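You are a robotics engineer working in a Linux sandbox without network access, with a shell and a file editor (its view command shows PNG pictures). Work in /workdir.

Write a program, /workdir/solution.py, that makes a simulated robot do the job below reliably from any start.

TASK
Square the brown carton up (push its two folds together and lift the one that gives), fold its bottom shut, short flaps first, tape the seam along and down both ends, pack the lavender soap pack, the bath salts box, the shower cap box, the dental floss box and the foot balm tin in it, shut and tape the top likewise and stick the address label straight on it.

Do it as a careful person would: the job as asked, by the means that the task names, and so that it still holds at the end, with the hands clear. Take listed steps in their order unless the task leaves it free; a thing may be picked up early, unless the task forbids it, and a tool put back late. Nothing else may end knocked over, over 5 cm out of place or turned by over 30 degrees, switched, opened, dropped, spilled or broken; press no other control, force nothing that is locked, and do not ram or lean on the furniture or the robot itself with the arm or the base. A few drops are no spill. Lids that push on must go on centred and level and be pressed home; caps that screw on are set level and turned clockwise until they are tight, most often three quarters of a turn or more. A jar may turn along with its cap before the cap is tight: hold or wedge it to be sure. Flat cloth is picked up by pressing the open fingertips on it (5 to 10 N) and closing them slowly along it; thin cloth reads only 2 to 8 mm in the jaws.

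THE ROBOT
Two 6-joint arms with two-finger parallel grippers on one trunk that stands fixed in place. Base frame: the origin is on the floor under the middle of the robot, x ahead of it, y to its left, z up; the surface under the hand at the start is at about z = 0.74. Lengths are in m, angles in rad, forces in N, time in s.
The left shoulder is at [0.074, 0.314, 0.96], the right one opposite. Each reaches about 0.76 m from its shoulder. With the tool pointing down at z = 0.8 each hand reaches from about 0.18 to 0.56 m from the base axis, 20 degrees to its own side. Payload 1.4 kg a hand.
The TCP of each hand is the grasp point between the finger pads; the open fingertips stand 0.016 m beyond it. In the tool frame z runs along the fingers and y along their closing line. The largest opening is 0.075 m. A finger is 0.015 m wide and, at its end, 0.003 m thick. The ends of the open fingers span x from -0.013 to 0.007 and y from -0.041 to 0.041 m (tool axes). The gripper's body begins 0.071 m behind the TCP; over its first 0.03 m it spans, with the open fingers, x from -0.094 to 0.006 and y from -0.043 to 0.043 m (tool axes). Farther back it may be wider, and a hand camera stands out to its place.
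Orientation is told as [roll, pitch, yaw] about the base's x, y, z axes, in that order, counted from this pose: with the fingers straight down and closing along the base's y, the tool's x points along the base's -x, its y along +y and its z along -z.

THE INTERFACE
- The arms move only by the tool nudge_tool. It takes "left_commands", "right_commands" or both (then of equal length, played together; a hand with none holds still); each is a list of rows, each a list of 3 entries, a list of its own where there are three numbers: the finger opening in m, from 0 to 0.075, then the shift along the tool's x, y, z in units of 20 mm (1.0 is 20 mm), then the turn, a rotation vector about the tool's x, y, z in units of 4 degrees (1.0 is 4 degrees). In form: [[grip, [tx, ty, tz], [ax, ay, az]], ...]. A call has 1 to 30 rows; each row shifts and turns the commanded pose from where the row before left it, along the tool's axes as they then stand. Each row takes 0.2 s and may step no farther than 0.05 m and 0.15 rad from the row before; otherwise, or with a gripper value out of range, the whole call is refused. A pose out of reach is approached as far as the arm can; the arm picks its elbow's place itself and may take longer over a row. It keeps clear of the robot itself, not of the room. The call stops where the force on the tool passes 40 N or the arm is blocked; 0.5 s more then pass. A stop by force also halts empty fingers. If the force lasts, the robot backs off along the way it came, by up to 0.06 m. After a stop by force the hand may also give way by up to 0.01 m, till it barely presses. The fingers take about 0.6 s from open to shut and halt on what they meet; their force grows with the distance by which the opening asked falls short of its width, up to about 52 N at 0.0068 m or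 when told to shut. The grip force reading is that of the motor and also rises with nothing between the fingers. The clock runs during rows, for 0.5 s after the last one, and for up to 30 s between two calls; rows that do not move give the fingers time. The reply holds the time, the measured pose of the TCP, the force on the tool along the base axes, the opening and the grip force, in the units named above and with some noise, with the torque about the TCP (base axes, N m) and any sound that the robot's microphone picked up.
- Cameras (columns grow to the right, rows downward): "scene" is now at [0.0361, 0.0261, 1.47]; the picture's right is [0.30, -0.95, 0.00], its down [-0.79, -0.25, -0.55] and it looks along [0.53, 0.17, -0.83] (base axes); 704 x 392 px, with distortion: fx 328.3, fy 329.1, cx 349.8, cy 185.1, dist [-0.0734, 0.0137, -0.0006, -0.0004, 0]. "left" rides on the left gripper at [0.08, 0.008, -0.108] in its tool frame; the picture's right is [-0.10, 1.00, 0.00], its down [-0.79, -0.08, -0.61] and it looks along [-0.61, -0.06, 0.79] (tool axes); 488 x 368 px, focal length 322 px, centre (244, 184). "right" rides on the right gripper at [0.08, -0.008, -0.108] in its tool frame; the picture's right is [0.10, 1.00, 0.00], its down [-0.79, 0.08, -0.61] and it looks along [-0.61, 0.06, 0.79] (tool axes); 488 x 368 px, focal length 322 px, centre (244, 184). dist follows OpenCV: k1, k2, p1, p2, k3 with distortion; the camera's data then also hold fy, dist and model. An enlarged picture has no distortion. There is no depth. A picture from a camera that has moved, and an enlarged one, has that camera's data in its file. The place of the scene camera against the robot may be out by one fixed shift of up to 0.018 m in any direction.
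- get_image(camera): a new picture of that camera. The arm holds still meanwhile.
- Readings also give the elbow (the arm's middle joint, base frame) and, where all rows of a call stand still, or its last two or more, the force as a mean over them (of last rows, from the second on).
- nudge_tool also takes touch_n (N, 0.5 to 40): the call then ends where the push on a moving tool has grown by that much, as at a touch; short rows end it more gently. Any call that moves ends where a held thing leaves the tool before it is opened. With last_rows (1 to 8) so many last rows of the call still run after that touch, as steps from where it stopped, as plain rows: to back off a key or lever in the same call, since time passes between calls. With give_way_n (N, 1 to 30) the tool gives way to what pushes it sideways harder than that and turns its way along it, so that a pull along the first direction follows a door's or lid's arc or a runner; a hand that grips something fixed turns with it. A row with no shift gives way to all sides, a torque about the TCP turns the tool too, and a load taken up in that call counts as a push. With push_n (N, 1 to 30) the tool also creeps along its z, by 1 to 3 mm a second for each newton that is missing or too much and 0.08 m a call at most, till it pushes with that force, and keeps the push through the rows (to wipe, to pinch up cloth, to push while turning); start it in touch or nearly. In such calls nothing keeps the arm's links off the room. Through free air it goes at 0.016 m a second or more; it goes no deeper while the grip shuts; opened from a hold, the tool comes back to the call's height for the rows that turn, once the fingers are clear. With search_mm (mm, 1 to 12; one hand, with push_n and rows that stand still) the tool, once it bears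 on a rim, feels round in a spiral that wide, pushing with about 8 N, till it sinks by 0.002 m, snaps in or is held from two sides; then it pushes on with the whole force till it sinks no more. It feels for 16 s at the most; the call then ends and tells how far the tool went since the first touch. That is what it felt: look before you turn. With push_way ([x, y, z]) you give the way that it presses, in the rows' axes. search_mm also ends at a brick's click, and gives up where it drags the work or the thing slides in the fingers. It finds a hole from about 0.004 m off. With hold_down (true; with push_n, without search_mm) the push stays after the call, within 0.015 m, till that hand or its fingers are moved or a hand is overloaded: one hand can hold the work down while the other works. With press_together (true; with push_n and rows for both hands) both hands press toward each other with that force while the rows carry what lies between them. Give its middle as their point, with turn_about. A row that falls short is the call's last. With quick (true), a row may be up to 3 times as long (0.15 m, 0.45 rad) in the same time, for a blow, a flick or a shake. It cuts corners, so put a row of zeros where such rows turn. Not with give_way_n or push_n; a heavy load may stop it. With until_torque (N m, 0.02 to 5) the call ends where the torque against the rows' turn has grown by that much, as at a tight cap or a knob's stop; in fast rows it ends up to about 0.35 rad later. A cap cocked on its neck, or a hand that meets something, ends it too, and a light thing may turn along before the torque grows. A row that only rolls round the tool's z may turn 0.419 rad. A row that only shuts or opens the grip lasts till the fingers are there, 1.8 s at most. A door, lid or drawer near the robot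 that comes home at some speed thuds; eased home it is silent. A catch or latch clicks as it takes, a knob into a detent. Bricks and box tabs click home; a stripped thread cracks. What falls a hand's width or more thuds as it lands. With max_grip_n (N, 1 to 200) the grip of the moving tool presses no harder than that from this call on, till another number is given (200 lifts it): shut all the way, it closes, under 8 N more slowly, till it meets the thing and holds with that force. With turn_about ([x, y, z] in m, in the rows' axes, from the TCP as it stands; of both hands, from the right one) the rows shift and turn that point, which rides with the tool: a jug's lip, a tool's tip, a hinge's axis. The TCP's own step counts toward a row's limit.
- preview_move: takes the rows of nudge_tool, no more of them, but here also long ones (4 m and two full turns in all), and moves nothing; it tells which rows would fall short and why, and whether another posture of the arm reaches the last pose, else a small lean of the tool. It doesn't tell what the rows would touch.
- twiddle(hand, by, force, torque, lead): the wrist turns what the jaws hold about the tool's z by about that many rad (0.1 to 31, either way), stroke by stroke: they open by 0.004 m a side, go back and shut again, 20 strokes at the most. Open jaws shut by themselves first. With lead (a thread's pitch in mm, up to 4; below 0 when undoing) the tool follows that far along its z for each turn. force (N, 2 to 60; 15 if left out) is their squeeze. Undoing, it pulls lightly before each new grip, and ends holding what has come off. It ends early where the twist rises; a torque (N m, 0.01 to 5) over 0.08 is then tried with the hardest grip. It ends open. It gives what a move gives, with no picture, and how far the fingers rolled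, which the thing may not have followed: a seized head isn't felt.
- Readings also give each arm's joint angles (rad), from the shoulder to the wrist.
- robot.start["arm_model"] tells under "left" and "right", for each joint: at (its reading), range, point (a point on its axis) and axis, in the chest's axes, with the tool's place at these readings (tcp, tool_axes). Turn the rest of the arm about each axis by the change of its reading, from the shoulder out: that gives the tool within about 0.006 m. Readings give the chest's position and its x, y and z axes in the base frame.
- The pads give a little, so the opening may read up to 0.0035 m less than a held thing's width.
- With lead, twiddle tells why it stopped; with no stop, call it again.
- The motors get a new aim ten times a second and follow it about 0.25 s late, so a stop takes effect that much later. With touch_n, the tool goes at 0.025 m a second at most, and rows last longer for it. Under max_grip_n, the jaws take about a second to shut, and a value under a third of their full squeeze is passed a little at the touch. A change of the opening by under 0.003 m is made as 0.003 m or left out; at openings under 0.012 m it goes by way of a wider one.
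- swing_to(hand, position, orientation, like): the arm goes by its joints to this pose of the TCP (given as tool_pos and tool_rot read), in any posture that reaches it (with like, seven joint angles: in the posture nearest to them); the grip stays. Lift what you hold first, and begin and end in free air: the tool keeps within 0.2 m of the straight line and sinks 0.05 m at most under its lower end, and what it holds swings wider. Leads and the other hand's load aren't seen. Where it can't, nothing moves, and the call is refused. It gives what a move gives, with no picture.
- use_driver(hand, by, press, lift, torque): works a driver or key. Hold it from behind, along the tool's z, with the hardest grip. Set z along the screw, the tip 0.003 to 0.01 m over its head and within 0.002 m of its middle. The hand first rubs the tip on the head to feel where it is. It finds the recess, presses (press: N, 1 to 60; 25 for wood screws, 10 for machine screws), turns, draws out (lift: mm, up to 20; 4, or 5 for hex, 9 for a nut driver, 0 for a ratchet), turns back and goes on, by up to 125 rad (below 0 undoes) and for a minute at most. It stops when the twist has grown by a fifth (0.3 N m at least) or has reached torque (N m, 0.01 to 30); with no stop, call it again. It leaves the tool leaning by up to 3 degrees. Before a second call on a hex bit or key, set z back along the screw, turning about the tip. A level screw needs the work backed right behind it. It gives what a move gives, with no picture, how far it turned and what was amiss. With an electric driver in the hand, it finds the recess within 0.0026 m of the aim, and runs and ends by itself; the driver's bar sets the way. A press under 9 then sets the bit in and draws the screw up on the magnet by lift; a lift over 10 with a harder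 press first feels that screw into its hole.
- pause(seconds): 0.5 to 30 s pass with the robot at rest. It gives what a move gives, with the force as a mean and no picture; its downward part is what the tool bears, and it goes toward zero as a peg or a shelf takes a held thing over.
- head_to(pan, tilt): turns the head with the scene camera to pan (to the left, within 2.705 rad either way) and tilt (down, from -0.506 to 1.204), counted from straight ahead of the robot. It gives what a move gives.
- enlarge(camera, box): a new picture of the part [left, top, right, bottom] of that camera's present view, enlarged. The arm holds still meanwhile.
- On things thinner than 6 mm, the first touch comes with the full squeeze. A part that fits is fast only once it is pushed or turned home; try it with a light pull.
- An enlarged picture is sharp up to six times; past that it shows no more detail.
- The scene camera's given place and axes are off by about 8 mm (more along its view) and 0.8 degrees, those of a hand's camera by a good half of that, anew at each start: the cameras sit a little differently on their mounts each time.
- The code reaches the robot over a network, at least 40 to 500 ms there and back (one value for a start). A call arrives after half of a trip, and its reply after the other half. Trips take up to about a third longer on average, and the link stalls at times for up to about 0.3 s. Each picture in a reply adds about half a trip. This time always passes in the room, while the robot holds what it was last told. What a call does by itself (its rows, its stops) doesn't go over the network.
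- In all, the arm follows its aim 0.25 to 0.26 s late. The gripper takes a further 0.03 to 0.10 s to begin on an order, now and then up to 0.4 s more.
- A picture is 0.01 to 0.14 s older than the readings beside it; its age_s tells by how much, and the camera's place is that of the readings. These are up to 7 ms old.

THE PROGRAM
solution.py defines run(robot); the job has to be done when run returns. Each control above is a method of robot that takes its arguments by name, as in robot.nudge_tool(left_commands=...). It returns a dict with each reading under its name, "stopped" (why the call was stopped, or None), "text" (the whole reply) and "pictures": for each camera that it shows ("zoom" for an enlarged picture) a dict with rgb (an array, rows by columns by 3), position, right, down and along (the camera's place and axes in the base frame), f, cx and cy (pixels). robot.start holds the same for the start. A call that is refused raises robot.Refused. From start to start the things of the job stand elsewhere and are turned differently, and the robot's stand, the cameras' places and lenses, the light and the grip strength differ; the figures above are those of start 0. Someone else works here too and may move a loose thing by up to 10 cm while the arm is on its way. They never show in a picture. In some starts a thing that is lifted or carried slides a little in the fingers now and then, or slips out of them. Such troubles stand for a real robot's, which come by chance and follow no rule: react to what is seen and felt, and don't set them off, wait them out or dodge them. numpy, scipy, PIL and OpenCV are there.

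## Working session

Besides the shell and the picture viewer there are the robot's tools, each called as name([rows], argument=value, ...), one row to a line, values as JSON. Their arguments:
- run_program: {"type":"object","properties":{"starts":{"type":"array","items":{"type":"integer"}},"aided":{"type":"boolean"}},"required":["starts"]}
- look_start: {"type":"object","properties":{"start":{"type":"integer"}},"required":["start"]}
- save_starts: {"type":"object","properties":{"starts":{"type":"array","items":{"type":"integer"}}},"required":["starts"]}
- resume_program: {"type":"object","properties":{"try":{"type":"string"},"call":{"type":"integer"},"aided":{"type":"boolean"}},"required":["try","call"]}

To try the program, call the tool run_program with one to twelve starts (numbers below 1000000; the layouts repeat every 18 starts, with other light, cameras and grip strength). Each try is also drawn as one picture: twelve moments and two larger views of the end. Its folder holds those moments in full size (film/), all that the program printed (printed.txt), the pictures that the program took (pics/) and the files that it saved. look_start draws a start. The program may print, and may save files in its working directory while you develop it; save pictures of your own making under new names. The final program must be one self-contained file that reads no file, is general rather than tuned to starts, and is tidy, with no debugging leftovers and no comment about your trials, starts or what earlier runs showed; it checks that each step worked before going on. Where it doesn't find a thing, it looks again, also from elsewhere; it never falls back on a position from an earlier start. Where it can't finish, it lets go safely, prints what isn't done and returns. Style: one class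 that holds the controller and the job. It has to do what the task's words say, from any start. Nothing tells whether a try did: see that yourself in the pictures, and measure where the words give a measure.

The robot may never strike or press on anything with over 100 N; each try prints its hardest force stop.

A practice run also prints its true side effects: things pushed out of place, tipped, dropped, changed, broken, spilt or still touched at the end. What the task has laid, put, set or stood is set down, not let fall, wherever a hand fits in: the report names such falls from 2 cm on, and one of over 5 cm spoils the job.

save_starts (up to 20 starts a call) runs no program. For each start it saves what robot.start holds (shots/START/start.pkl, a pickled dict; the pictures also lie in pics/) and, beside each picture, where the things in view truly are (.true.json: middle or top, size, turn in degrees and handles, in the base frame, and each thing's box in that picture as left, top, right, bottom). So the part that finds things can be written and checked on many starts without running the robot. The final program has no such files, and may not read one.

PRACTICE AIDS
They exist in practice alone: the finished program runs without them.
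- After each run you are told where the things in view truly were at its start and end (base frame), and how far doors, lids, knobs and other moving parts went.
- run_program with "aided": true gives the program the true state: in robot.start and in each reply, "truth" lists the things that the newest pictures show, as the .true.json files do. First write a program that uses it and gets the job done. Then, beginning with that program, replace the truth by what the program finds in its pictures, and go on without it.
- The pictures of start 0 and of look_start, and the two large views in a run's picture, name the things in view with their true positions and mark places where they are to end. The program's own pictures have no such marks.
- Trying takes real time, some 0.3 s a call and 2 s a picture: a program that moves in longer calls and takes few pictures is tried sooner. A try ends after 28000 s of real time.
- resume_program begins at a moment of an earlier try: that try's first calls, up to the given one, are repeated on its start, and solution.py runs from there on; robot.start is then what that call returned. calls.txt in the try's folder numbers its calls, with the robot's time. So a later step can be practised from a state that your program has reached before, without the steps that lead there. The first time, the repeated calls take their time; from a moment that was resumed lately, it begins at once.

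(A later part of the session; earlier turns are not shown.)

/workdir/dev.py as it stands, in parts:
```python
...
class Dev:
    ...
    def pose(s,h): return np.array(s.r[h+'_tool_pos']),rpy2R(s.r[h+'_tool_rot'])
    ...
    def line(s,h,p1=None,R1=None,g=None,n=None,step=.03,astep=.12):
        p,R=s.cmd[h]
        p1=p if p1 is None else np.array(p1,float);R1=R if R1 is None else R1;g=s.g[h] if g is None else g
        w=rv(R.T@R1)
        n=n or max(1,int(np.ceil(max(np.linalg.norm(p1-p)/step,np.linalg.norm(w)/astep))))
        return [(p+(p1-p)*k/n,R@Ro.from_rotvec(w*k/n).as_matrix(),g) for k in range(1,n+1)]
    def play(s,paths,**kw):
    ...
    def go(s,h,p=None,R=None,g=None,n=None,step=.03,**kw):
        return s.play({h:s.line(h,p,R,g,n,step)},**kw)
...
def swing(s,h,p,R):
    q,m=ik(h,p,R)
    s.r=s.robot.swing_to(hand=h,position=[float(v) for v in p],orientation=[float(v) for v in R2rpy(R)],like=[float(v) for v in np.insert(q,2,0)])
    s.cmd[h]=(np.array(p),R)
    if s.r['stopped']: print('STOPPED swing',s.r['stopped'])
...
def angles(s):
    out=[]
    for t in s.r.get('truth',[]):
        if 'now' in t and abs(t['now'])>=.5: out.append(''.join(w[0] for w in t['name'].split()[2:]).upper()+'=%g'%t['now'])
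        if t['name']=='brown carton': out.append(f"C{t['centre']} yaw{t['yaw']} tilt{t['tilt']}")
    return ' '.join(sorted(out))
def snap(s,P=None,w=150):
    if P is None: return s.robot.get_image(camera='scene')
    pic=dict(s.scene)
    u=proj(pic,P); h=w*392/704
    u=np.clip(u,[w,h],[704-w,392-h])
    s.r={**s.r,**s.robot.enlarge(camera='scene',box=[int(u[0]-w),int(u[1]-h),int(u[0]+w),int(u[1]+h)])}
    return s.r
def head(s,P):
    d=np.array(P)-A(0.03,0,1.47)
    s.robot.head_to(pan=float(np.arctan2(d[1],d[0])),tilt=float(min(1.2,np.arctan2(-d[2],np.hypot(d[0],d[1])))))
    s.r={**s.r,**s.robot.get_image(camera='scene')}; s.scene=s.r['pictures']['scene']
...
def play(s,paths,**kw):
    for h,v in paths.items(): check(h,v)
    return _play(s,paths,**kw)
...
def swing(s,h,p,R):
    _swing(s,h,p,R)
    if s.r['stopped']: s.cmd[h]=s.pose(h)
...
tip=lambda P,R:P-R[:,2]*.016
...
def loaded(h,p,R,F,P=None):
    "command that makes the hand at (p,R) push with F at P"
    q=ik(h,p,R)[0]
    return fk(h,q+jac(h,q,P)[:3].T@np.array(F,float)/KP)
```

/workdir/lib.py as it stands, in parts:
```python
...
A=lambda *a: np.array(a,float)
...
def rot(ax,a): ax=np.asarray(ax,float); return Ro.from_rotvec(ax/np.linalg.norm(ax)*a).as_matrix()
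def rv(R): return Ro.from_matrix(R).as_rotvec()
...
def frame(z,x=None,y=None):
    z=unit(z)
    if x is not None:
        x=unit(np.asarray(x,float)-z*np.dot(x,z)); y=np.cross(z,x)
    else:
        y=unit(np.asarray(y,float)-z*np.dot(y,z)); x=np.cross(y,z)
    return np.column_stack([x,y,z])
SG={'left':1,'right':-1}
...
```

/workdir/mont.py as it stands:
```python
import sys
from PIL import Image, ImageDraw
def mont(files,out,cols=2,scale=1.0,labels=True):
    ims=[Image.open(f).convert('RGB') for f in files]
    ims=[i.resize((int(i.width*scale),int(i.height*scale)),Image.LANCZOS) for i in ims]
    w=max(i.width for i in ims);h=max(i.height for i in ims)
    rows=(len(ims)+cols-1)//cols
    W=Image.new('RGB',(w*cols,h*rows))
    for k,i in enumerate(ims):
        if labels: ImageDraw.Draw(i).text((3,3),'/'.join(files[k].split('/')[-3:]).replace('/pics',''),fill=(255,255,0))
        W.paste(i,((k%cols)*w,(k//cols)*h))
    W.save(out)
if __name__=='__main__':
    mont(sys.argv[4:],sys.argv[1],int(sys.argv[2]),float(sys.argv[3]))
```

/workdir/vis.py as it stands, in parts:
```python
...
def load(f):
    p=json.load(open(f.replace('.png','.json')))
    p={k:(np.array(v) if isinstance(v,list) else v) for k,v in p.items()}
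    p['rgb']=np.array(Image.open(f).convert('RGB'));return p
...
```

View /workdir/v/a.png

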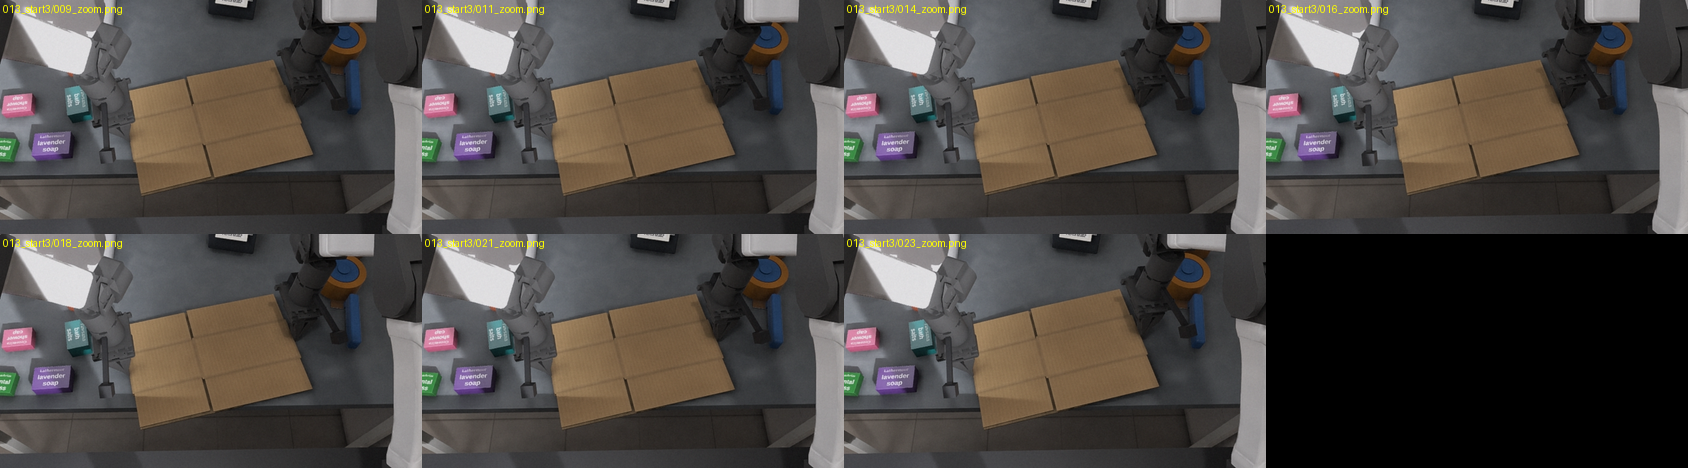

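```bash
cd /workdir && ls && cat lib.py && cat dev.py && cat mk.sh show.sh
```

```text
__pycache__
dev.py
e.py
lib.py
mk.sh
mont.py
pics
runs
shots
show.sh
solution.py
start0
v
vis.py
import numpy as np, cv2, json, pickle
from scipy.spatial.transform import Rotation as Ro, Slerp
np.set_printoptions(precision=4,suppress=True,linewidth=170)
R0=np.diag([-1.,1.,-1.])
A=lambda *a: np.array(a,float)
def rpy2R(r): return Ro.from_euler('xyz',r).as_matrix()@R0
def R2rpy(R): return Ro.from_matrix(R@R0).as_euler('xyz')
def rot(ax,a): ax=np.asarray(ax,float); return Ro.from_rotvec(ax/np.linalg.norm(ax)*a).as_matrix()
def rv(R): return Ro.from_matrix(R).as_rotvec()
def unit(v): v=np.asarray(v,float); return v/np.linalg.norm(v)
X,Y,Z=np.eye(3)
D=np.pi/180
def frame(z,x=None,y=None):
    z=unit(z)
    if x is not None:
        x=unit(np.asarray(x,float)-z*np.dot(x,z)); y=np.cross(z,x)
    else:
        y=unit(np.asarray(y,float)-z*np.dot(y,z)); x=np.cross(y,z)
    return np.column_stack([x,y,z])
SG={'left':1,'right':-1}
LO=A(-2.583,-1.536,0.035,-1.536,0.035,-2.059); HI=A(3.019,2.059,3.054,1.536,3.107,2.059)
L2=0.264; L3=np.hypot(.245,.06); B3=np.arctan2(.06,.245)
def fk(h,q,full=False):
    s=SG[h]; q=np.asarray(q,float)
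    if len(q)==7: q=np.delete(q,2)
    P=[A(.06,.3*s,.96),A(.08,.3*s,.96),A(.08,.3*s,1.224),A(.325,.3*s,1.284),A(.325,.3*s,1.21),A(.325,.3*s,1.1747)]
    AX=[-s*Z,Y,Y,Y,s*X,s*Z]
    dq=q-A(0,0,np.pi/2,np.pi/2,np.pi/2,0)
    R=np.eye(3);t=np.zeros(3);pts=[];axs=[]
    for p,a,d in zip(P,AX,dq):
        pts.append(R@p+t);axs.append(R@a)
        Ri=rot(a,d); t=t+R@(p-Ri@p);R=R@Ri
    tcp=R@A(.281,.3*s,1.0437)+t
    return (tcp,R@R0,pts,axs) if full else (tcp,R@R0)
def ik(h,p,R):
    """joint angles (6) and least margin to a limit (rad; negative if unreachable)"""
    s=SG[h]
    w=p-R@A(.044,0,.1663)
    d=w-A(.06,.3*s,.96)
    az=np.arctan2(d[1],d[0])
    M=rot(Z,-az)@R@R0
    # M = Ry(pitch) Rx(b) Rz(c)
    pitch,b,c=Ro.from_matrix(M).as_euler('YXZ')
    r=np.hypot(d[0],d[1])-.02+.074*np.sin(pitch); z=d[2]+.074*np.cos(pitch)
    L=np.hypot(r,z)
    cs=(L*L-L2*L2-L3*L3)/(2*L2*L3)
    over=0
    if abs(cs)>1: over=abs(cs)-1; cs=np.sign(cs)
    e=np.arccos(cs)
    q2=np.arctan2(r,z)-np.arctan2(L3*np.sin(e),L2+L3*np.cos(e))
    q3=e+B3
    q4=pitch-q2-(q3-np.pi/2)+np.pi/2
    q4=(q4+np.pi)%(2*np.pi)-np.pi
    q=A(-s*az,q2,q3,q4,np.pi/2+s*b,s*c)
    m=min((q-LO).min(),(HI-q).min(),e-0.15)
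    if over: m=-over-0.15
    return q,m
def body(h,q,g=0.0):
    "spheres (centre, radius) of one arm: rows 0-9 arm, 10-17 wrist, then hand"
    p,R,o,ax=fk(h,q,True)
    up=unit(np.cross(o[3]-o[2],ax[2])); up=rot(ax[2],B3)@up
    out=ax[4]*SG[h]; dn=unit(o[4]-o[3])
    S=[(o[1]+(o[2]-o[1])*t,.045) for t in (.3,.55,.8,1)]
    e=o[2]+up*.06
    S+=[(e+(o[3]-e)*t,r) for t,r in ((.1,.048),(.3,.043),(.5,.04),(.7,.037),(.85,.037),(1,.042))]
    S+=[(o[4]+out*.062,.042),(o[4]+out*.05-dn*.04,.04),(o[4],.036),(o[4]+out*.03,.036)]
    T=[(-.044,0,-.135,.033),(-.044,0,-.105,.033),(-.075,0,-.092,.02),(.08,0,-.114,.02),(.05,0,-.116,.008),(.02,0,-.116,.008)]
    for sy in (-1,1):
        y=sy*g/2
        T+=[(x,sy*.029,-.072,.015) for x in (-.009,-.032,-.056,-.079)]
        T+=[(x,y+sy*.011,-.054,.013) for x in (-.009,-.032,-.056,-.079)]
        T+=[(-.007,y+sy*.008,-.033,.01),(-.026,y+sy*.008,-.033,.01),(-.045,y+sy*.007,-.033,.009),(-.005,y+sy*.003,-.014,.007),(-.018,y+sy*.003,-.014,.007),(-.031,y+sy*.003,-.016,.007),(-.003,y+sy*.002,0,.005),(-.015,y+sy*.002,0,.005),(-.003,y+sy*.001,.012,.004)]
    T=np.array(T)
    return np.vstack([np.array([c for c,r in S]),p+T[:,:3]@R.T]),np.r_[[r for c,r in S],T[:,3]]
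import time
class Dev:
    def __init__(s,robot):
        s.robot=robot; s.r=robot.start; s.cmd={}; s.g={}
        for h in SG:
            s.cmd[h]=s.pose(h); s.g[h]=s.r[h+'_grip_width']
    def pose(s,h): return np.array(s.r[h+'_tool_pos']),rpy2R(s.r[h+'_tool_rot'])
    def rows(s,h,path):
        p,R=s.cmd[h];out=[]
        for (p1,R1,g) in path:
            out.append([float(g),[float(v) for v in R.T@(p1-p)/.02],[float(v) for v in rv(R.T@R1)/(4*D)]])
            p,R=p1,R1
        return out
    def line(s,h,p1=None,R1=None,g=None,n=None,step=.03,astep=.12):
        p,R=s.cmd[h]
        p1=p if p1 is None else np.array(p1,float);R1=R if R1 is None else R1;g=s.g[h] if g is None else g
        w=rv(R.T@R1)
        n=n or max(1,int(np.ceil(max(np.linalg.norm(p1-p)/step,np.linalg.norm(w)/astep))))
        return [(p+(p1-p)*k/n,R@Ro.from_rotvec(w*k/n).as_matrix(),g) for k in range(1,n+1)]
    def play(s,paths,**kw):
        n=max(len(v) for v in paths.values())
        paths={h:v+[v[-1]]*(n-len(v)) for h,v in paths.items()}
        for i in range(0,n,30):
            a={h+'_commands':s.rows(h,v[i:i+30]) for h,v in paths.items()}
            s.r=s.robot.nudge_tool(**a,**kw)
            for h,v in paths.items():
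                e=v[min(i+29,n-1)]; s.cmd[h]=(e[0],e[1]); s.g[h]=e[2]
            if s.r['stopped']:
                print('STOPPED',s.r['stopped']); break
        return s.r
    def go(s,h,p=None,R=None,g=None,n=None,step=.03,**kw):
        return s.play({h:s.line(h,p,R,g,n,step)},**kw)
    def err(s,h,tag=''):
        p,R=s.pose(h);pc,Rc=s.cmd[h]
        print(tag,h,'t',s.r['clock'],'p',p,'err mm',np.round((p-pc)*1e3,1),'deg',np.round(rv(R@Rc.T)/D,1),'F',s.r[h+'_force'],'g',s.r[h+'_grip_width'],s.r[h+'_finger_force'])
def down(yaw=0,pitch=0,roll=0): return rpy2R([roll*D,pitch*D,yaw*D])
def camT(h):
    s=SG[h]
    return A(.08,.008*s,-.108), np.column_stack([unit([-.10*s,.995,0]),unit([-.7886,-.079*s,-.61]),unit([-.607,-.061*s,.7923])])
def lookpose(h,target,d,dist,px=(244,90),prefer=None):
    c,C=camT(h); ray=unit(C@A((px[0]-244)/321.6,(px[1]-184)/321.6,1)); d=unit(d)
    Rb=Ro.align_vectors([d],[ray])[0].as_matrix(); best=None
    for a in np.arange(0,360,5)*D:
        R=rot(d,a)@Rb; p=np.array(target)-d*dist-R@c
        m=ik(h,p,R)[1]
        if p[2]<.81: m-=1
        if best is None or m>best[0]: best=(m,p,R)
    return best
def azel(az,el): return A(np.cos(el*D)*np.cos(az*D),np.cos(el*D)*np.sin(az*D),-np.sin(el*D))
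def proj(pic,P):
    P=np.asarray(P,float)-pic['position']; z=P@pic['along']
    x=P@pic['right']/z; y=P@pic['down']/z
    if 'dist' in pic:
        k1,k2,p1,p2,k3=pic['dist']; r2=x*x+y*y; f=1+k1*r2+k2*r2*r2+k3*r2**3
        x,y=x*f+2*p1*x*y+p2*(r2+2*x*x),y*f+p1*(r2+2*y*y)+2*p2*x*y
    return np.stack([pic['cx']+pic['f']*x,pic['cy']+pic.get('fy',pic['f'])*y],-1)
def swing(s,h,p,R):
    q,m=ik(h,p,R)
    s.r=s.robot.swing_to(hand=h,position=[float(v) for v in p],orientation=[float(v) for v in R2rpy(R)],like=[float(v) for v in np.insert(q,2,0)])
    s.cmd[h]=(np.array(p),R)
    if s.r['stopped']: print('STOPPED swing',s.r['stopped'])
Dev.swing=swing
def truth(s,name):
    for t in s.r.get('truth',[]):
        if t['name']==name: return t
def angles(s):
    out=[]
    for t in s.r.get('truth',[]):
        if 'now' in t and abs(t['now'])>=.5: out.append(''.join(w[0] for w in t['name'].split()[2:]).upper()+'=%g'%t['now'])
        if t['name']=='brown carton': out.append(f"C{t['centre']} yaw{t['yaw']} tilt{t['tilt']}")
    return ' '.join(sorted(out))
def snap(s,P=None,w=150):
    if P is None: return s.robot.get_image(camera='scene')
    pic=dict(s.scene)
    u=proj(pic,P); h=w*392/704
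    u=np.clip(u,[w,h],[704-w,392-h])
    s.r={**s.r,**s.robot.enlarge(camera='scene',box=[int(u[0]-w),int(u[1]-h),int(u[0]+w),int(u[1]+h)])}
    return s.r
def head(s,P):
    d=np.array(P)-A(0.03,0,1.47)
    s.robot.head_to(pan=float(np.arctan2(d[1],d[0])),tilt=float(min(1.2,np.arctan2(-d[2],np.hypot(d[0],d[1])))))
    s.r={**s.r,**s.robot.get_image(camera='scene')}; s.scene=s.r['pictures']['scene']
Dev.truth=truth;Dev.angles=angles;Dev.snap=snap;Dev.head=head
def check(h,path):
    m=min(ik(h,p,R)[1] for p,R,g in path)
    if m<0.02: print('LOW MARGIN',h,round(m,3))
_play=Dev.play
def play(s,paths,**kw):
    for h,v in paths.items(): check(h,v)
    return _play(s,paths,**kw)
Dev.play=play
_play2=Dev.play
def play(s,paths,**kw):
    r=_play2(s,paths,**kw)
    for h in SG:
        p,R=s.pose(h);pc,Rc=s.cmd[h]
        if r['stopped'] and h in paths: s.cmd[h]=(p,R)
    LOG.append(({k:v for k,v in r.items() if k not in('pictures','text')},dict(s.cmd)));pickle.dump(LOG,open('log.pkl','wb'))
    return r
Dev.play=play
_swing=Dev.swing
def swing(s,h,p,R):
    _swing(s,h,p,R)
    if s.r['stopped']: s.cmd[h]=s.pose(h)
Dev.swing=swing
tip=lambda P,R:P-R[:,2]*.016
def lean(az,tilt,spin=0):
    "fingers lean toward azimuth az by tilt from straight down; camera on the near side"
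    return rot(Z,az*D)@rot(Y,-tilt*D)@R0@rot(Z,-spin*D)

LOG=[]
KP=A(80,80,80,10,10,10)
def jac(h,q,P=None):
    p,R,pts,axs=fk(h,q,True);P=p if P is None else P
    return np.array([np.r_[np.cross(a,P-o),a] for o,a in zip(pts,axs)]).T
def loaded(h,p,R,F,P=None):
    "command that makes the hand at (p,R) push with F at P"
    q=ik(h,p,R)[0]
    return fk(h,q+jac(h,q,P)[:3].T@np.array(F,float)/KP)
#!/bin/bash
cat /workdir/lib.py /workdir/dev.py "$@" > /workdir/solution.py; python3 -m py_compile /workdir/solution.py
#!/bin/bash
# show.sh cols scale [glob] [run]
cd /workdir; d=${4:-$(ls -d runs/* | sort -V | tail -1)}; echo $d
python3 mont.py v/a.png $1 $2 $(ls $d/pics/${3:-*}.png | grep -v '/000_' | sort -V)
```

```bash
cd /workdir && cat e.py && cat vis.py && ls runs runs/013*
```

```text
def run(robot):
    s=Dev(robot);h='right'
    C=A(.379,.023,.74);a=-77*D;u=A(np.cos(a),np.sin(a),0);v=np.cross(Z,u)
    s.head(C+u*.03+Z*.05)
    s.g={'left':0,'right':0}
    RL=frame(-Z,x=-v);RR=frame(-Z,x=-v)
    RL=rot(v,-8*D)@RL;RR=rot(v,8*D)@RR
    s.swing('left',tip(C-u*.135+Z*.06,RL),RL)
    s.swing('right',tip(C+u*.285+Z*.06,RR),RR)
    s.play({'left':s.line('left',tip(C-u*.135-Z*.003,RL),step=.01),'right':s.line('right',tip(C+u*.285-Z*.003,RR),step=.01)})
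    s.err('left');s.err('right')
    zl=s.pose('left')[0][2]-s.cmd['left'][0][2]-.003;zr=s.pose('right')[0][2]-s.cmd['right'][0][2]-.003
    s.play({'left':s.line('left',tip(C-u*.105+Z*zl,RL),step=.005),'right':s.line('right',tip(C+u*.255+Z*zr,RR),step=.005)})
    s.err('left');s.err('right')
    base={h:s.pose(h) for h in SG}
    for F in (10,18,26,32):
        pa={}
        for h,sg in (('left',1),('right',-1)):
            p,R=base[h]
            pa[h]=s.line(h,*loaded(h,p,R,sg*u*F-Z*1.5,p+R[:,2]*.012),n=6)
        s.play(pa);s.snap(C+u*.05+Z*.05,200);print(F,[(np.round(s.pose(h)[0]-base[h][0],4),s.r[h+'_force']) for h in SG],s.angles(),s.truth('brown carton back wall')['now'])
        if s.r['stopped']:break
    for dz in (.005,.01,.02):
        p,R=s.cmd['right'];s.go('right',p+Z*dz-u*.002,n=4);s.snap(C+u*.05+Z*.05,200);print(F,[(np.round(s.pose(h)[0]-base[h][0],4),s.r[h+'_force']) for h in SG],s.angles(),s.truth('brown carton back wall')['now'])
import sys,glob,os
exec(open('/workdir/lib.py').read());exec(open('/workdir/dev.py').read())
from PIL import Image
def load(f):
    p=json.load(open(f.replace('.png','.json')))
    p={k:(np.array(v) if isinstance(v,list) else v) for k,v in p.items()}
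    p['rgb']=np.array(Image.open(f).convert('RGB'));return p
def rectify(pic,o,ex,ey,xr,yr,res=.0005,grid=.01):
    xs=np.arange(xr[0],xr[1],res);ys=np.arange(yr[1],yr[0],-res)
    P=np.array(o)+xs[None,:,None]*np.array(ex)+ys[:,None,None]*np.array(ey)
    u=proj(pic,P).astype(np.float32)
    im=cv2.remap(pic['rgb'],u[...,0]-.5,u[...,1]-.5,cv2.INTER_LINEAR)
    if grid:
        for x in np.arange(np.ceil(xr[0]/grid),xr[1]/grid):
            c=int(round((x*grid-xr[0])/res))
            for y in np.arange(np.ceil(yr[0]/grid),yr[1]/grid):
                r=int(round((yr[1]-y*grid)/res))
                cv2.circle(im,(c,r),2 if (x%5==0 and y%5==0) else 0,(255,255,0) if x or y else (255,0,0),-1)
            if x%5==0: cv2.putText(im,str(int(round(x*grid*1000))),(c,10),0,.35,(0,255,0))
        for y in np.arange(np.ceil(yr[0]/grid),yr[1]/grid):
            if y%5==0: cv2.putText(im,str(int(round(y*grid*1000))),(0,int((yr[1]-y*grid)/res)),0,.35,(0,255,0))
    return im
def ray(pic,u):
    return unit(pic['along']+(u[0]-pic['cx'])/pic['f']*pic['right']+(u[1]-pic['cy'])/pic['f']*pic['down'])
def onz(pic,u,z):
    d=ray(pic,u);return pic['position']+d*(z-pic['position'][2])/d[2]
runs:
002_start1
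003_start1
004_start1
005_start1
006_start9
007_start7
008_start7
009_start7
010_start7
011_start7
012_start7
013_start3

runs/013_start3:
calls.txt
film
film.png
log.pkl
pics
printed.txt
solution.py
```

```bash
cd /workdir && cat > e.py <<'EOF'
def run(robot):
    s=Dev(robot);h='right'
    C=A(.379,.023,.74);a=-77*D;u=A(np.cos(a),np.sin(a),0);v=np.cross(Z,u)
    s.head(C+u*.03+Z*.05)
    s.g={'left':0,'right':0}
    RL=frame(-Z,x=-v);RR=frame(-Z,x=-v)
    RL=rot(v,-8*D)@RL;RR=rot(v,8*D)@RR
    s.swing('left',tip(C-u*.135+Z*.06,RL),RL)
    s.swing('right',tip(C+u*.285+Z*.06,RR),RR)
    s.play({'left':s.line('left',tip(C-u*.135-Z*.003,RL),step=.01),'right':s.line('right',tip(C+u*.285-Z*.003,RR),step=.01)})
    zl=s.pose('left')[0][2]-s.cmd['left'][0][2]-.003;zr=s.pose('right')[0][2]-s.cmd['right'][0][2]-.003
    s.play({'left':s.line('left',tip(C-u*.105+Z*zl,RL),step=.005),'right':s.line('right',tip(C+u*.255+Z*zr,RR),step=.005)})
    base={h:s.pose(h) for h in SG}
    def rep(t):
        s.snap(C+u*.05+Z*.05,200);print(t,[(np.round((s.pose(h)[0]-base[h][0])*1e3),s.r[h+'_force']) for h in SG],s.angles())
    for F in (24,):
        pa={}
        for h,sg in (('left',1),('right',-1)):
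            p,R=base[h]
            pa[h]=s.line(h,*loaded(h,p,R,sg*u*F-Z*1.5,p+R[:,2]*.012),n=10)
        s.play(pa);rep(F)
    for dz in (.008,.008,.01,.01,.015,.02):
        p,R=s.cmd['right'];s.go('right',p+Z*dz-u*dz*.15,n=4);rep(dz)
        if s.r['stopped']:break
EOF
./mk.sh e.py
```

```text
(no output)
```

run_program(starts=[3], aided=true)

```text
start 3: the program ran to its end; ended at 20 s after 20 calls; force stops 0; side effects: pc carton left is still touched; pc carton right is still touched; picture: runs/014_start3/film.png
truly, at the start (base frame, m): brown carton middle [0.379, 0.023, 0.742], turned -77.0 degrees; lavender soap pack middle [0.339, 0.287, 0.754], turned -87.0 degrees; brown carton inside top [0.336, 0.013, 0.818], turned -77.0 degrees; bath salts box middle [0.438, 0.247, 0.759], turned -167.0 degrees; shower cap box middle [0.44, 0.381, 0.751], turned 96.0 degrees; dental floss box middle [0.333, 0.392, 0.75], turned -95.0 degrees; foot balm tin middle [0.546, 0.271, 0.752], turned 167.0 degrees; address label middle [0.731, -0.111, 0.815], turned -102.0 degrees; brown carton front bottom flap middle [0.292, 0.003, 0.742], turned to 0.0 degrees (shut 90.0, open 0.0); brown carton left bottom flap middle [0.288, 0.038, 0.748], turned to 0.0 degrees (shut 90.0, open 0.0); brown carton back bottom flap middle [0.325, -0.143, 0.751], turned to 0.0 degrees (shut 90.0, open 0.0); brown carton left wall middle [0.371, 0.057, 0.748], turned to 2.0 degrees (shut 90.0, open 0.0); brown carton back wall middle [0.412, -0.124, 0.751], turned to 178.0 degrees (shut 90.0, open 0.0); brown carton left top flap middle [0.454, 0.076, 0.748], turned to 0.0 degrees (shut 90.0, open 0.0); brown carton front top flap middle [0.466, 0.042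, 0.742], turned to 0.0 degrees (shut 90.0, open 0.0); brown carton back top flap middle [0.499, -0.104, 0.751], turned to 0.0 degrees (shut 90.0, open 0.0)
truly, at the end (base frame, m): brown carton middle [0.377, 0.024, 0.762], turned -79.0 degrees; lavender soap pack middle [0.339, 0.287, 0.754], turned -87.0 degrees; brown carton inside top [0.33, 0.029, 0.837], turned -79.0 degrees; bath salts box middle [0.438, 0.247, 0.759], turned -167.0 degrees; shower cap box middle [0.44, 0.381, 0.751], turned 96.0 degrees; dental floss box middle [0.333, 0.392, 0.75], turned -95.0 degrees; foot balm tin middle [0.546, 0.271, 0.752], turned 167.0 degrees; address label middle [0.731, -0.111, 0.815], turned -102.0 degrees; brown carton left wall middle [0.37, 0.059, 0.762], turned to 2.0 degrees (shut 90.0, open 0.0); brown carton right wall middle [0.413, -0.154, 0.798], turned to 2.0 degrees (shut 90.0, open 0.0); brown carton left top flap middle [0.453, 0.076, 0.762], turned to 0.0 degrees (shut 90.0, open 0.0); brown carton left bottom flap middle [0.286, 0.042, 0.762], turned to 0.0 degrees (shut 90.0, open 0.0); brown carton back wall middle [0.406, -0.119, 0.798], turned to 178.0 degrees (shut 90.0, open 0.0); brown carton right bottom flap middle [0.33, -0.171, 0.798], turned to -0.0 degrees (shut 90.0, open 0.0); brown carton front top flap middle [0.464, 0.042, 0.762], turned to 0.3 degrees (shut 90.0, open 0.0); brown carton front bottom flap middle [0.29, 0.006, 0.762], turned to -0.0 degrees (shut 90.0, open 0.0)
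truly, parts that move: brown carton front bottom flap turns from 90 (shut) to 0 (open) degrees: 0 at the start, 0 to 0 on the way, -0 at the end; brown carton left bottom flap turns from 90 (shut) to 0 (open) degrees: 0 at the start, 0 to 0 on the way, 0 at the end; brown carton back bottom flap turns from 90 (shut) to 0 (open) degrees: 0 at the start, 0 to 0 on the way, 0 at the end; brown carton left wall turns from 90 (shut) to 0 (open) degrees: 2 at the start, 2 to 2 on the way, 2 at the end; brown carton back wall turns from 90 (shut) to 0 (open) degrees: 178 at the start, 178 to 178 on the way, 178 at the end; brown carton left top flap turns from 90 (shut) to 0 (open) degrees: 0 at the start, 0 to 0 on the way, 0 at the end; brown carton front top flap turns from 90 (shut) to 0 (open) degrees: 0 at the start, 0 to 0.3 on the way, 0.3 at the end; brown carton back top flap turns from 90 (shut) to 0 (open) degrees: 0 at the start, 0 to 0 on the way, 0 at the end
24 [(array([ 2., -6.,  1.]), [-7.0, 22.8, 0.2]), (array([-3.,  8., -0.]), [6.8, -21.6, 1.6])] BW=178 C[0.378, 0.023, 0.742] yaw-77.0 tilt0 LW=2
0.008 [(array([ 2., -6.,  1.]), [-6.0, 21.8, 0.8]), (array([-4.,  8.,  1.]), [4.7, -22.2, -1.7])] BW=178 C[0.378, 0.023, 0.742] yaw-78.0 tilt0 LW=2
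0.008 [(array([ 2., -6.,  1.]), [-5.8, 22.1, 0.6]), (array([-6.,  8.,  3.]), [4.5, -22.4, -2.1])] BW=178 C[0.378, 0.023, 0.743] yaw-78.0 tilt0 LW=2
0.01 [(array([ 2., -6.,  1.]), [-6.0, 22.4, 0.0]), (array([-7.,  8., 14.]), [6.8, -21.5, -2.5])] BW=178 C[0.377, 0.023, 0.746] yaw-78.0 tilt2 LW=2
0.01 [(array([ 3., -6.,  1.]), [-4.9, 21.5, -0.9]), (array([-8.,  8., 25.]), [7.4, -22.8, -1.7])] BW=178 C[0.377, 0.023, 0.749] yaw-78.0 tilt4 LW=2
0.015 [(array([ 3., -6.,  1.]), [-5.6, 22.1, -0.9]), (array([-9., 10., 43.]), [2.7, -23.2, 0.6])] BW=178 C[0.377, 0.023, 0.755] yaw-78.0 tilt7 LW=2
0.02 [(array([ 3., -5.,  1.]), [-5.1, 22.0, -0.5]), (array([-10.,  13.,  67.]), [2.7, -23.1, 1.8])] BW=178 C[0.377, 0.024, 0.762] yaw-79.0 tilt10 LW=2
```

```bash
cd /workdir && cat > e.py <<'EOF'
def run(robot):
    s=Dev(robot);h='right'
    C=A(.379,.023,.74);a=-77*D;u=A(np.cos(a),np.sin(a),0);v=np.cross(Z,u)
    s.head(C+u*.03+Z*.05)
    s.g={'left':0,'right':0}
    RL=frame(-Z,x=-v);RR=frame(-Z,x=-v)
    RL=rot(v,-8*D)@RL;RR=rot(v,8*D)@RR
    s.swing('left',tip(C-u*.135+Z*.06,RL),RL)
    s.swing('right',tip(C+u*.285+Z*.06,RR),RR)
    s.play({'left':s.line('left',tip(C-u*.135-Z*.003,RL),step=.01),'right':s.line('right',tip(C+u*.285-Z*.003,RR),step=.01)})
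    zl=s.pose('left')[0][2]-s.cmd['left'][0][2]-.003;zr=s.pose('right')[0][2]-s.cmd['right'][0][2]-.003
    s.play({'left':s.line('left',tip(C-u*.105+Z*zl,RL),step=.005),'right':s.line('right',tip(C+u*.255+Z*zr,RR),step=.005)})
    base={h:s.pose(h) for h in SG}
    def rep(t):
        s.snap(C+u*.05+Z*.05,200);print(t,[(np.round((s.pose(h)[0]-base[h][0])*1e3),np.round(rv(s.pose(h)[1]@base[h][1].T)/D),s.r[h+'_force']) for h in SG],s.angles())
    for F in (24,):
        pa={}
        for h,sg in (('left',1),('right',-1)):
            p,R=base[h]
            pa[h]=s.line(h,*loaded(h,p,R,sg*u*F-Z*1.5,p+R[:,2]*.012),n=10)
        s.play(pa);rep(F)
    p,R=s.cmd['right'];s.go('right',p+Z*.035,n=6);rep('lift')
    for F in (24,30,30):
        r=s.play({h:s.line(h,n=10) for h in SG},push_n=F,press_together=True);print(r['text'][:60].replace('\n',' '));rep(F)
EOF
./mk.sh e.py
```

```text
(no output)
```

run_program(starts=[3], aided=true)

```text
start 3: the program ran to its end; ended at 21 s after 16 calls; force stops 0; side effects: pc carton left is still touched; pc carton right is still touched; picture: runs/015_start3/film.png
truly, at the start (base frame, m): brown carton middle [0.379, 0.023, 0.742], turned -77.0 degrees; lavender soap pack middle [0.339, 0.287, 0.754], turned -87.0 degrees; brown carton inside top [0.336, 0.013, 0.818], turned -77.0 degrees; bath salts box middle [0.438, 0.247, 0.759], turned -167.0 degrees; shower cap box middle [0.44, 0.381, 0.751], turned 96.0 degrees; dental floss box middle [0.333, 0.392, 0.75], turned -95.0 degrees; foot balm tin middle [0.546, 0.271, 0.752], turned 167.0 degrees; address label middle [0.731, -0.111, 0.815], turned -102.0 degrees; brown carton front bottom flap middle [0.292, 0.003, 0.742], turned to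 0.0 degrees (shut 90.0, open 0.0); brown carton left bottom flap middle [0.288, 0.038, 0.748], turned to 0.0 degrees (shut 90.0, open 0.0); brown carton back bottom flap middle [0.325, -0.143, 0.751], turned to 0.0 degrees (shut 90.0, open 0.0); brown carton left wall middle [0.371, 0.057, 0.748], turned to 2.0 degrees (shut 90.0, open 0.0); brown carton back wall middle [0.412, -0.124, 0.751], turned to 178.0 degrees (shut 90.0, open 0.0); brown carton left top flap middle [0.454, 0.076, 0.748], turned to 0.0 degrees (shut 90.0, open 0.0); brown carton front top flap middle [0.466, 0.042, 0.742], turned to 0.0 degrees (shut 90.0, open 0.0); brown carton back top flap middle [0.499, -0.104, 0.751], turned to 0.0 degrees (shut 90.0, open 0.0)
truly, at the end (base frame, m): brown carton middle [0.383, 0.025, 0.754], turned -76.0 degrees; lavender soap pack middle [0.339, 0.287, 0.754], turned -87.0 degrees; brown carton inside top [0.337, 0.022, 0.83], turned -76.0 degrees; bath salts box middle [0.438, 0.247, 0.759], turned -167.0 degrees; shower cap box middle [0.44, 0.381, 0.751], turned 96.0 degrees; dental floss box middle [0.333, 0.392, 0.75], turned -95.0 degrees; foot balm tin middle [0.546, 0.271, 0.752], turned 167.0 degrees; address label middle [0.731, -0.111, 0.815], turned -102.0 degrees; brown carton left wall middle [0.374, 0.059, 0.756], turned to 2.0 degrees (shut 90.0, open 0.0); brown carton right wall middle [0.428, -0.153, 0.777], turned to 2.0 degrees (shut 90.0, open 0.0); brown carton left top flap middle [0.456, 0.08, 0.756], turned to -0.1 degrees (shut 90.0, open 0.0); brown carton left bottom flap middle [0.292, 0.038, 0.756], turned to 0.0 degrees (shut 90.0, open 0.0); brown carton back wall middle [0.419, -0.119, 0.779], turned to 178.0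 degrees (shut 90.0, open 0.0); brown carton right bottom flap middle [0.346, -0.174, 0.777], turned to -0.0 degrees (shut 90.0, open 0.0); brown carton front top flap middle [0.469, 0.047, 0.754], turned to 0.3 degrees (shut 90.0, open 0.0); brown carton front bottom flap middle [0.297, 0.003, 0.754], turned to -0.0 degrees (shut 90.0, open 0.0)
truly, parts that move: brown carton front bottom flap turns from 90 (shut) to 0 (open) degrees: 0 at the start, 0 to 0 on the way, -0 at the end; brown carton left bottom flap turns from 90 (shut) to 0 (open) degrees: 0 at the start, 0 to 0 on the way, 0 at the end; brown carton back bottom flap turns from 90 (shut) to 0 (open) degrees: 0 at the start, 0 to 0 on the way, 0 at the end; brown carton left wall turns from 90 (shut) to 0 (open) degrees: 2 at the start, 2 to 2 on the way, 2 at the end; brown carton back wall turns from 90 (shut) to 0 (open) degrees: 178 at the start, 178 to 178 on the way, 178 at the end; brown carton left top flap turns from 90 (shut) to 0 (open) degrees: 0 at the start, -0.1 to 0 on the way, -0.1 at the end; brown carton front top flap turns from 90 (shut) to 0 (open) degrees: 0 at the start, 0 to 0.4 on the way, 0.3 at the end; brown carton back top flap turns from 90 (shut) to 0 (open) degrees: 0 at the start, 0 to 0 on the way, 0 at the end
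24 [(array([ 2., -6.,  2.]), array([-1., -1., -0.]), [-2.5, 21.1, -0.2]), (array([-5.,  8., -1.]), array([1., 1., 1.]), [-0.8, -21.7, 0.3])] BW=178 C[0.378, 0.023, 0.742] yaw-78.0 tilt0 LW=2
lift [(array([ 3., -6.,  2.]), array([-1., -1., -0.]), [-5.5, 21.9, 0.7]), (array([-9.,  7., 25.]), array([1., 2., 1.]), [4.1, -21.5, -0.2])] BW=178 C[0.377, 0.022, 0.749] yaw-78.0 tilt4 LW=2
clock: 15.3 left_tool_pos: [0.3577, 0.1244, 0.761] left_tool
24 [(array([ 3., -7.,  2.]), array([-0., -1., -0.]), [-7.3, 25.7, 3.5]), (array([-6.,  9., 29.]), array([1., 1., 0.]), [4.1, -24.8, -0.3])] BW=178 C[0.379, 0.023, 0.75] yaw-78.0 tilt4 LW=2
clock: 18.0 left_tool_pos: [0.3572, 0.1229, 0.7608] left_too
30 [(array([ 3., -8.,  1.]), array([ 4., -2.,  0.]), [-8.6, 28.8, 7.7]), (array([ 3., 15., 38.]), array([-1.,  0.,  0.]), [4.9, -27.4, 2.6])] BW=178 C[0.381, 0.024, 0.753] yaw-77.0 tilt6 LW=2
clock: 20.7 left_tool_pos: [0.3569, 0.122, 0.7605] left_tool
30 [(array([ 2., -9.,  1.]), array([ 6., -2.,  0.]), [-9.7, 31.7, 10.5]), (array([ 8., 18., 41.]), array([-3., -1., -0.]), [2.7, -29.3, 2.9])] BW=178 C[0.383, 0.025, 0.754] yaw-76.0 tilt6 LW=2
```

```bash
cd /workdir && python3 - <<'EOF'
import json,glob
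for f in sorted(glob.glob('shots/3/pics/*scene*.true.json'))[:1]:
    d=json.load(open(f))
    for t in (d if isinstance(d,list) else d.get('things',d)):
        if 'carton' in t['name']: print(t)
EOF
./show.sh 2 1 '*zoom*'
```

```text
{'name': 'brown carton', 'centre': [0.379, 0.023, 0.742], 'size': [0.22, 0.101, 0.004], 'yaw': -77.0, 'tilt': 0, 'foot_top_z': [0.74, 0.743]}
{'name': 'brown carton inside', 'top': [0.336, 0.013, 0.818], 'size': [0.208, 0.138], 'yaw': -77.0}
{'name': 'brown carton front bottom flap', 'centre': [0.292, 0.003, 0.742], 'handles': [[0.256, 0.031, 0.742]], 'moves': 'turns', 'axis': [-0.22, 0.98, 0.0], 'pivot': [0.33, 0.012, 0.742], 'now': 0.0, 'shut_open': [90.0, 0.0], 'box': [348, 230, 451, 270]}
{'name': 'brown carton left bottom flap', 'centre': [0.288, 0.038, 0.748], 'handles': [[0.265, 0.008, 0.749]], 'moves': 'turns', 'axis': [0.22, -0.97, 0.03], 'pivot': [0.326, 0.047, 0.748], 'now': 0.0, 'shut_open': [90.0, 0.0], 'box': [348, 219, 420, 262]}
{'name': 'brown carton back bottom flap', 'centre': [0.325, -0.143, 0.751], 'handles': [[0.304, -0.184, 0.751]], 'moves': 'turns', 'axis': [0.22, -0.98, 0.0], 'pivot': [0.363, -0.135, 0.751], 'now': 0.0, 'shut_open': [90.0, 0.0], 'box': [421, 229, 527, 280]}
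{'name': 'brown carton left wall', 'centre': [0.371, 0.057, 0.748], 'moves': 'turns', 'axis': [-0.98, -0.22, 0.0], 'pivot': [0.388, -0.016, 0.749], 'now': 2.0, 'shut_open': [90.0, 0.0], 'box': [352, 180, 423, 228]}
{'name': 'brown carton back wall', 'centre': [0.412, -0.124, 0.751], 'moves': 'turns', 'axis': [-0.98, -0.22, 0.0], 'pivot': [0.436, -0.231, 0.749], 'now': 178.0, 'shut_open': [90.0, 0.0], 'box': [421, 188, 525, 245]}
{'name': 'brown carton left top flap', 'centre': [0.454, 0.076, 0.748], 'handles': [[0.483, 0.082, 0.748]], 'moves': 'turns', 'axis': [-0.22, 0.97, -0.03], 'pivot': [0.417, 0.067, 0.748], 'now': 0.0, 'shut_open': [90.0, 0.0], 'box': [359, 153, 421, 187]}
{'name': 'brown carton front top flap', 'centre': [0.466, 0.042, 0.742], 'handles': [[0.495, 0.049, 0.742]], 'moves': 'turns', 'axis': [0.22, -0.98, 0.0], 'pivot': [0.428, 0.034, 0.742], 'now': 0.0, 'shut_open': [90.0, 0.0]}
{'name': 'brown carton back top flap', 'centre': [0.499, -0.104, 0.751], 'handles': [[0.528, -0.097, 0.751]], 'moves': 'turns', 'axis': [-0.22, 0.98, 0.0], 'pivot': [0.461, -0.112, 0.751], 'now': 0.0, 'shut_open': [90.0, 0.0], 'box': [429, 167, 520, 201]}
runs/015_start3
```

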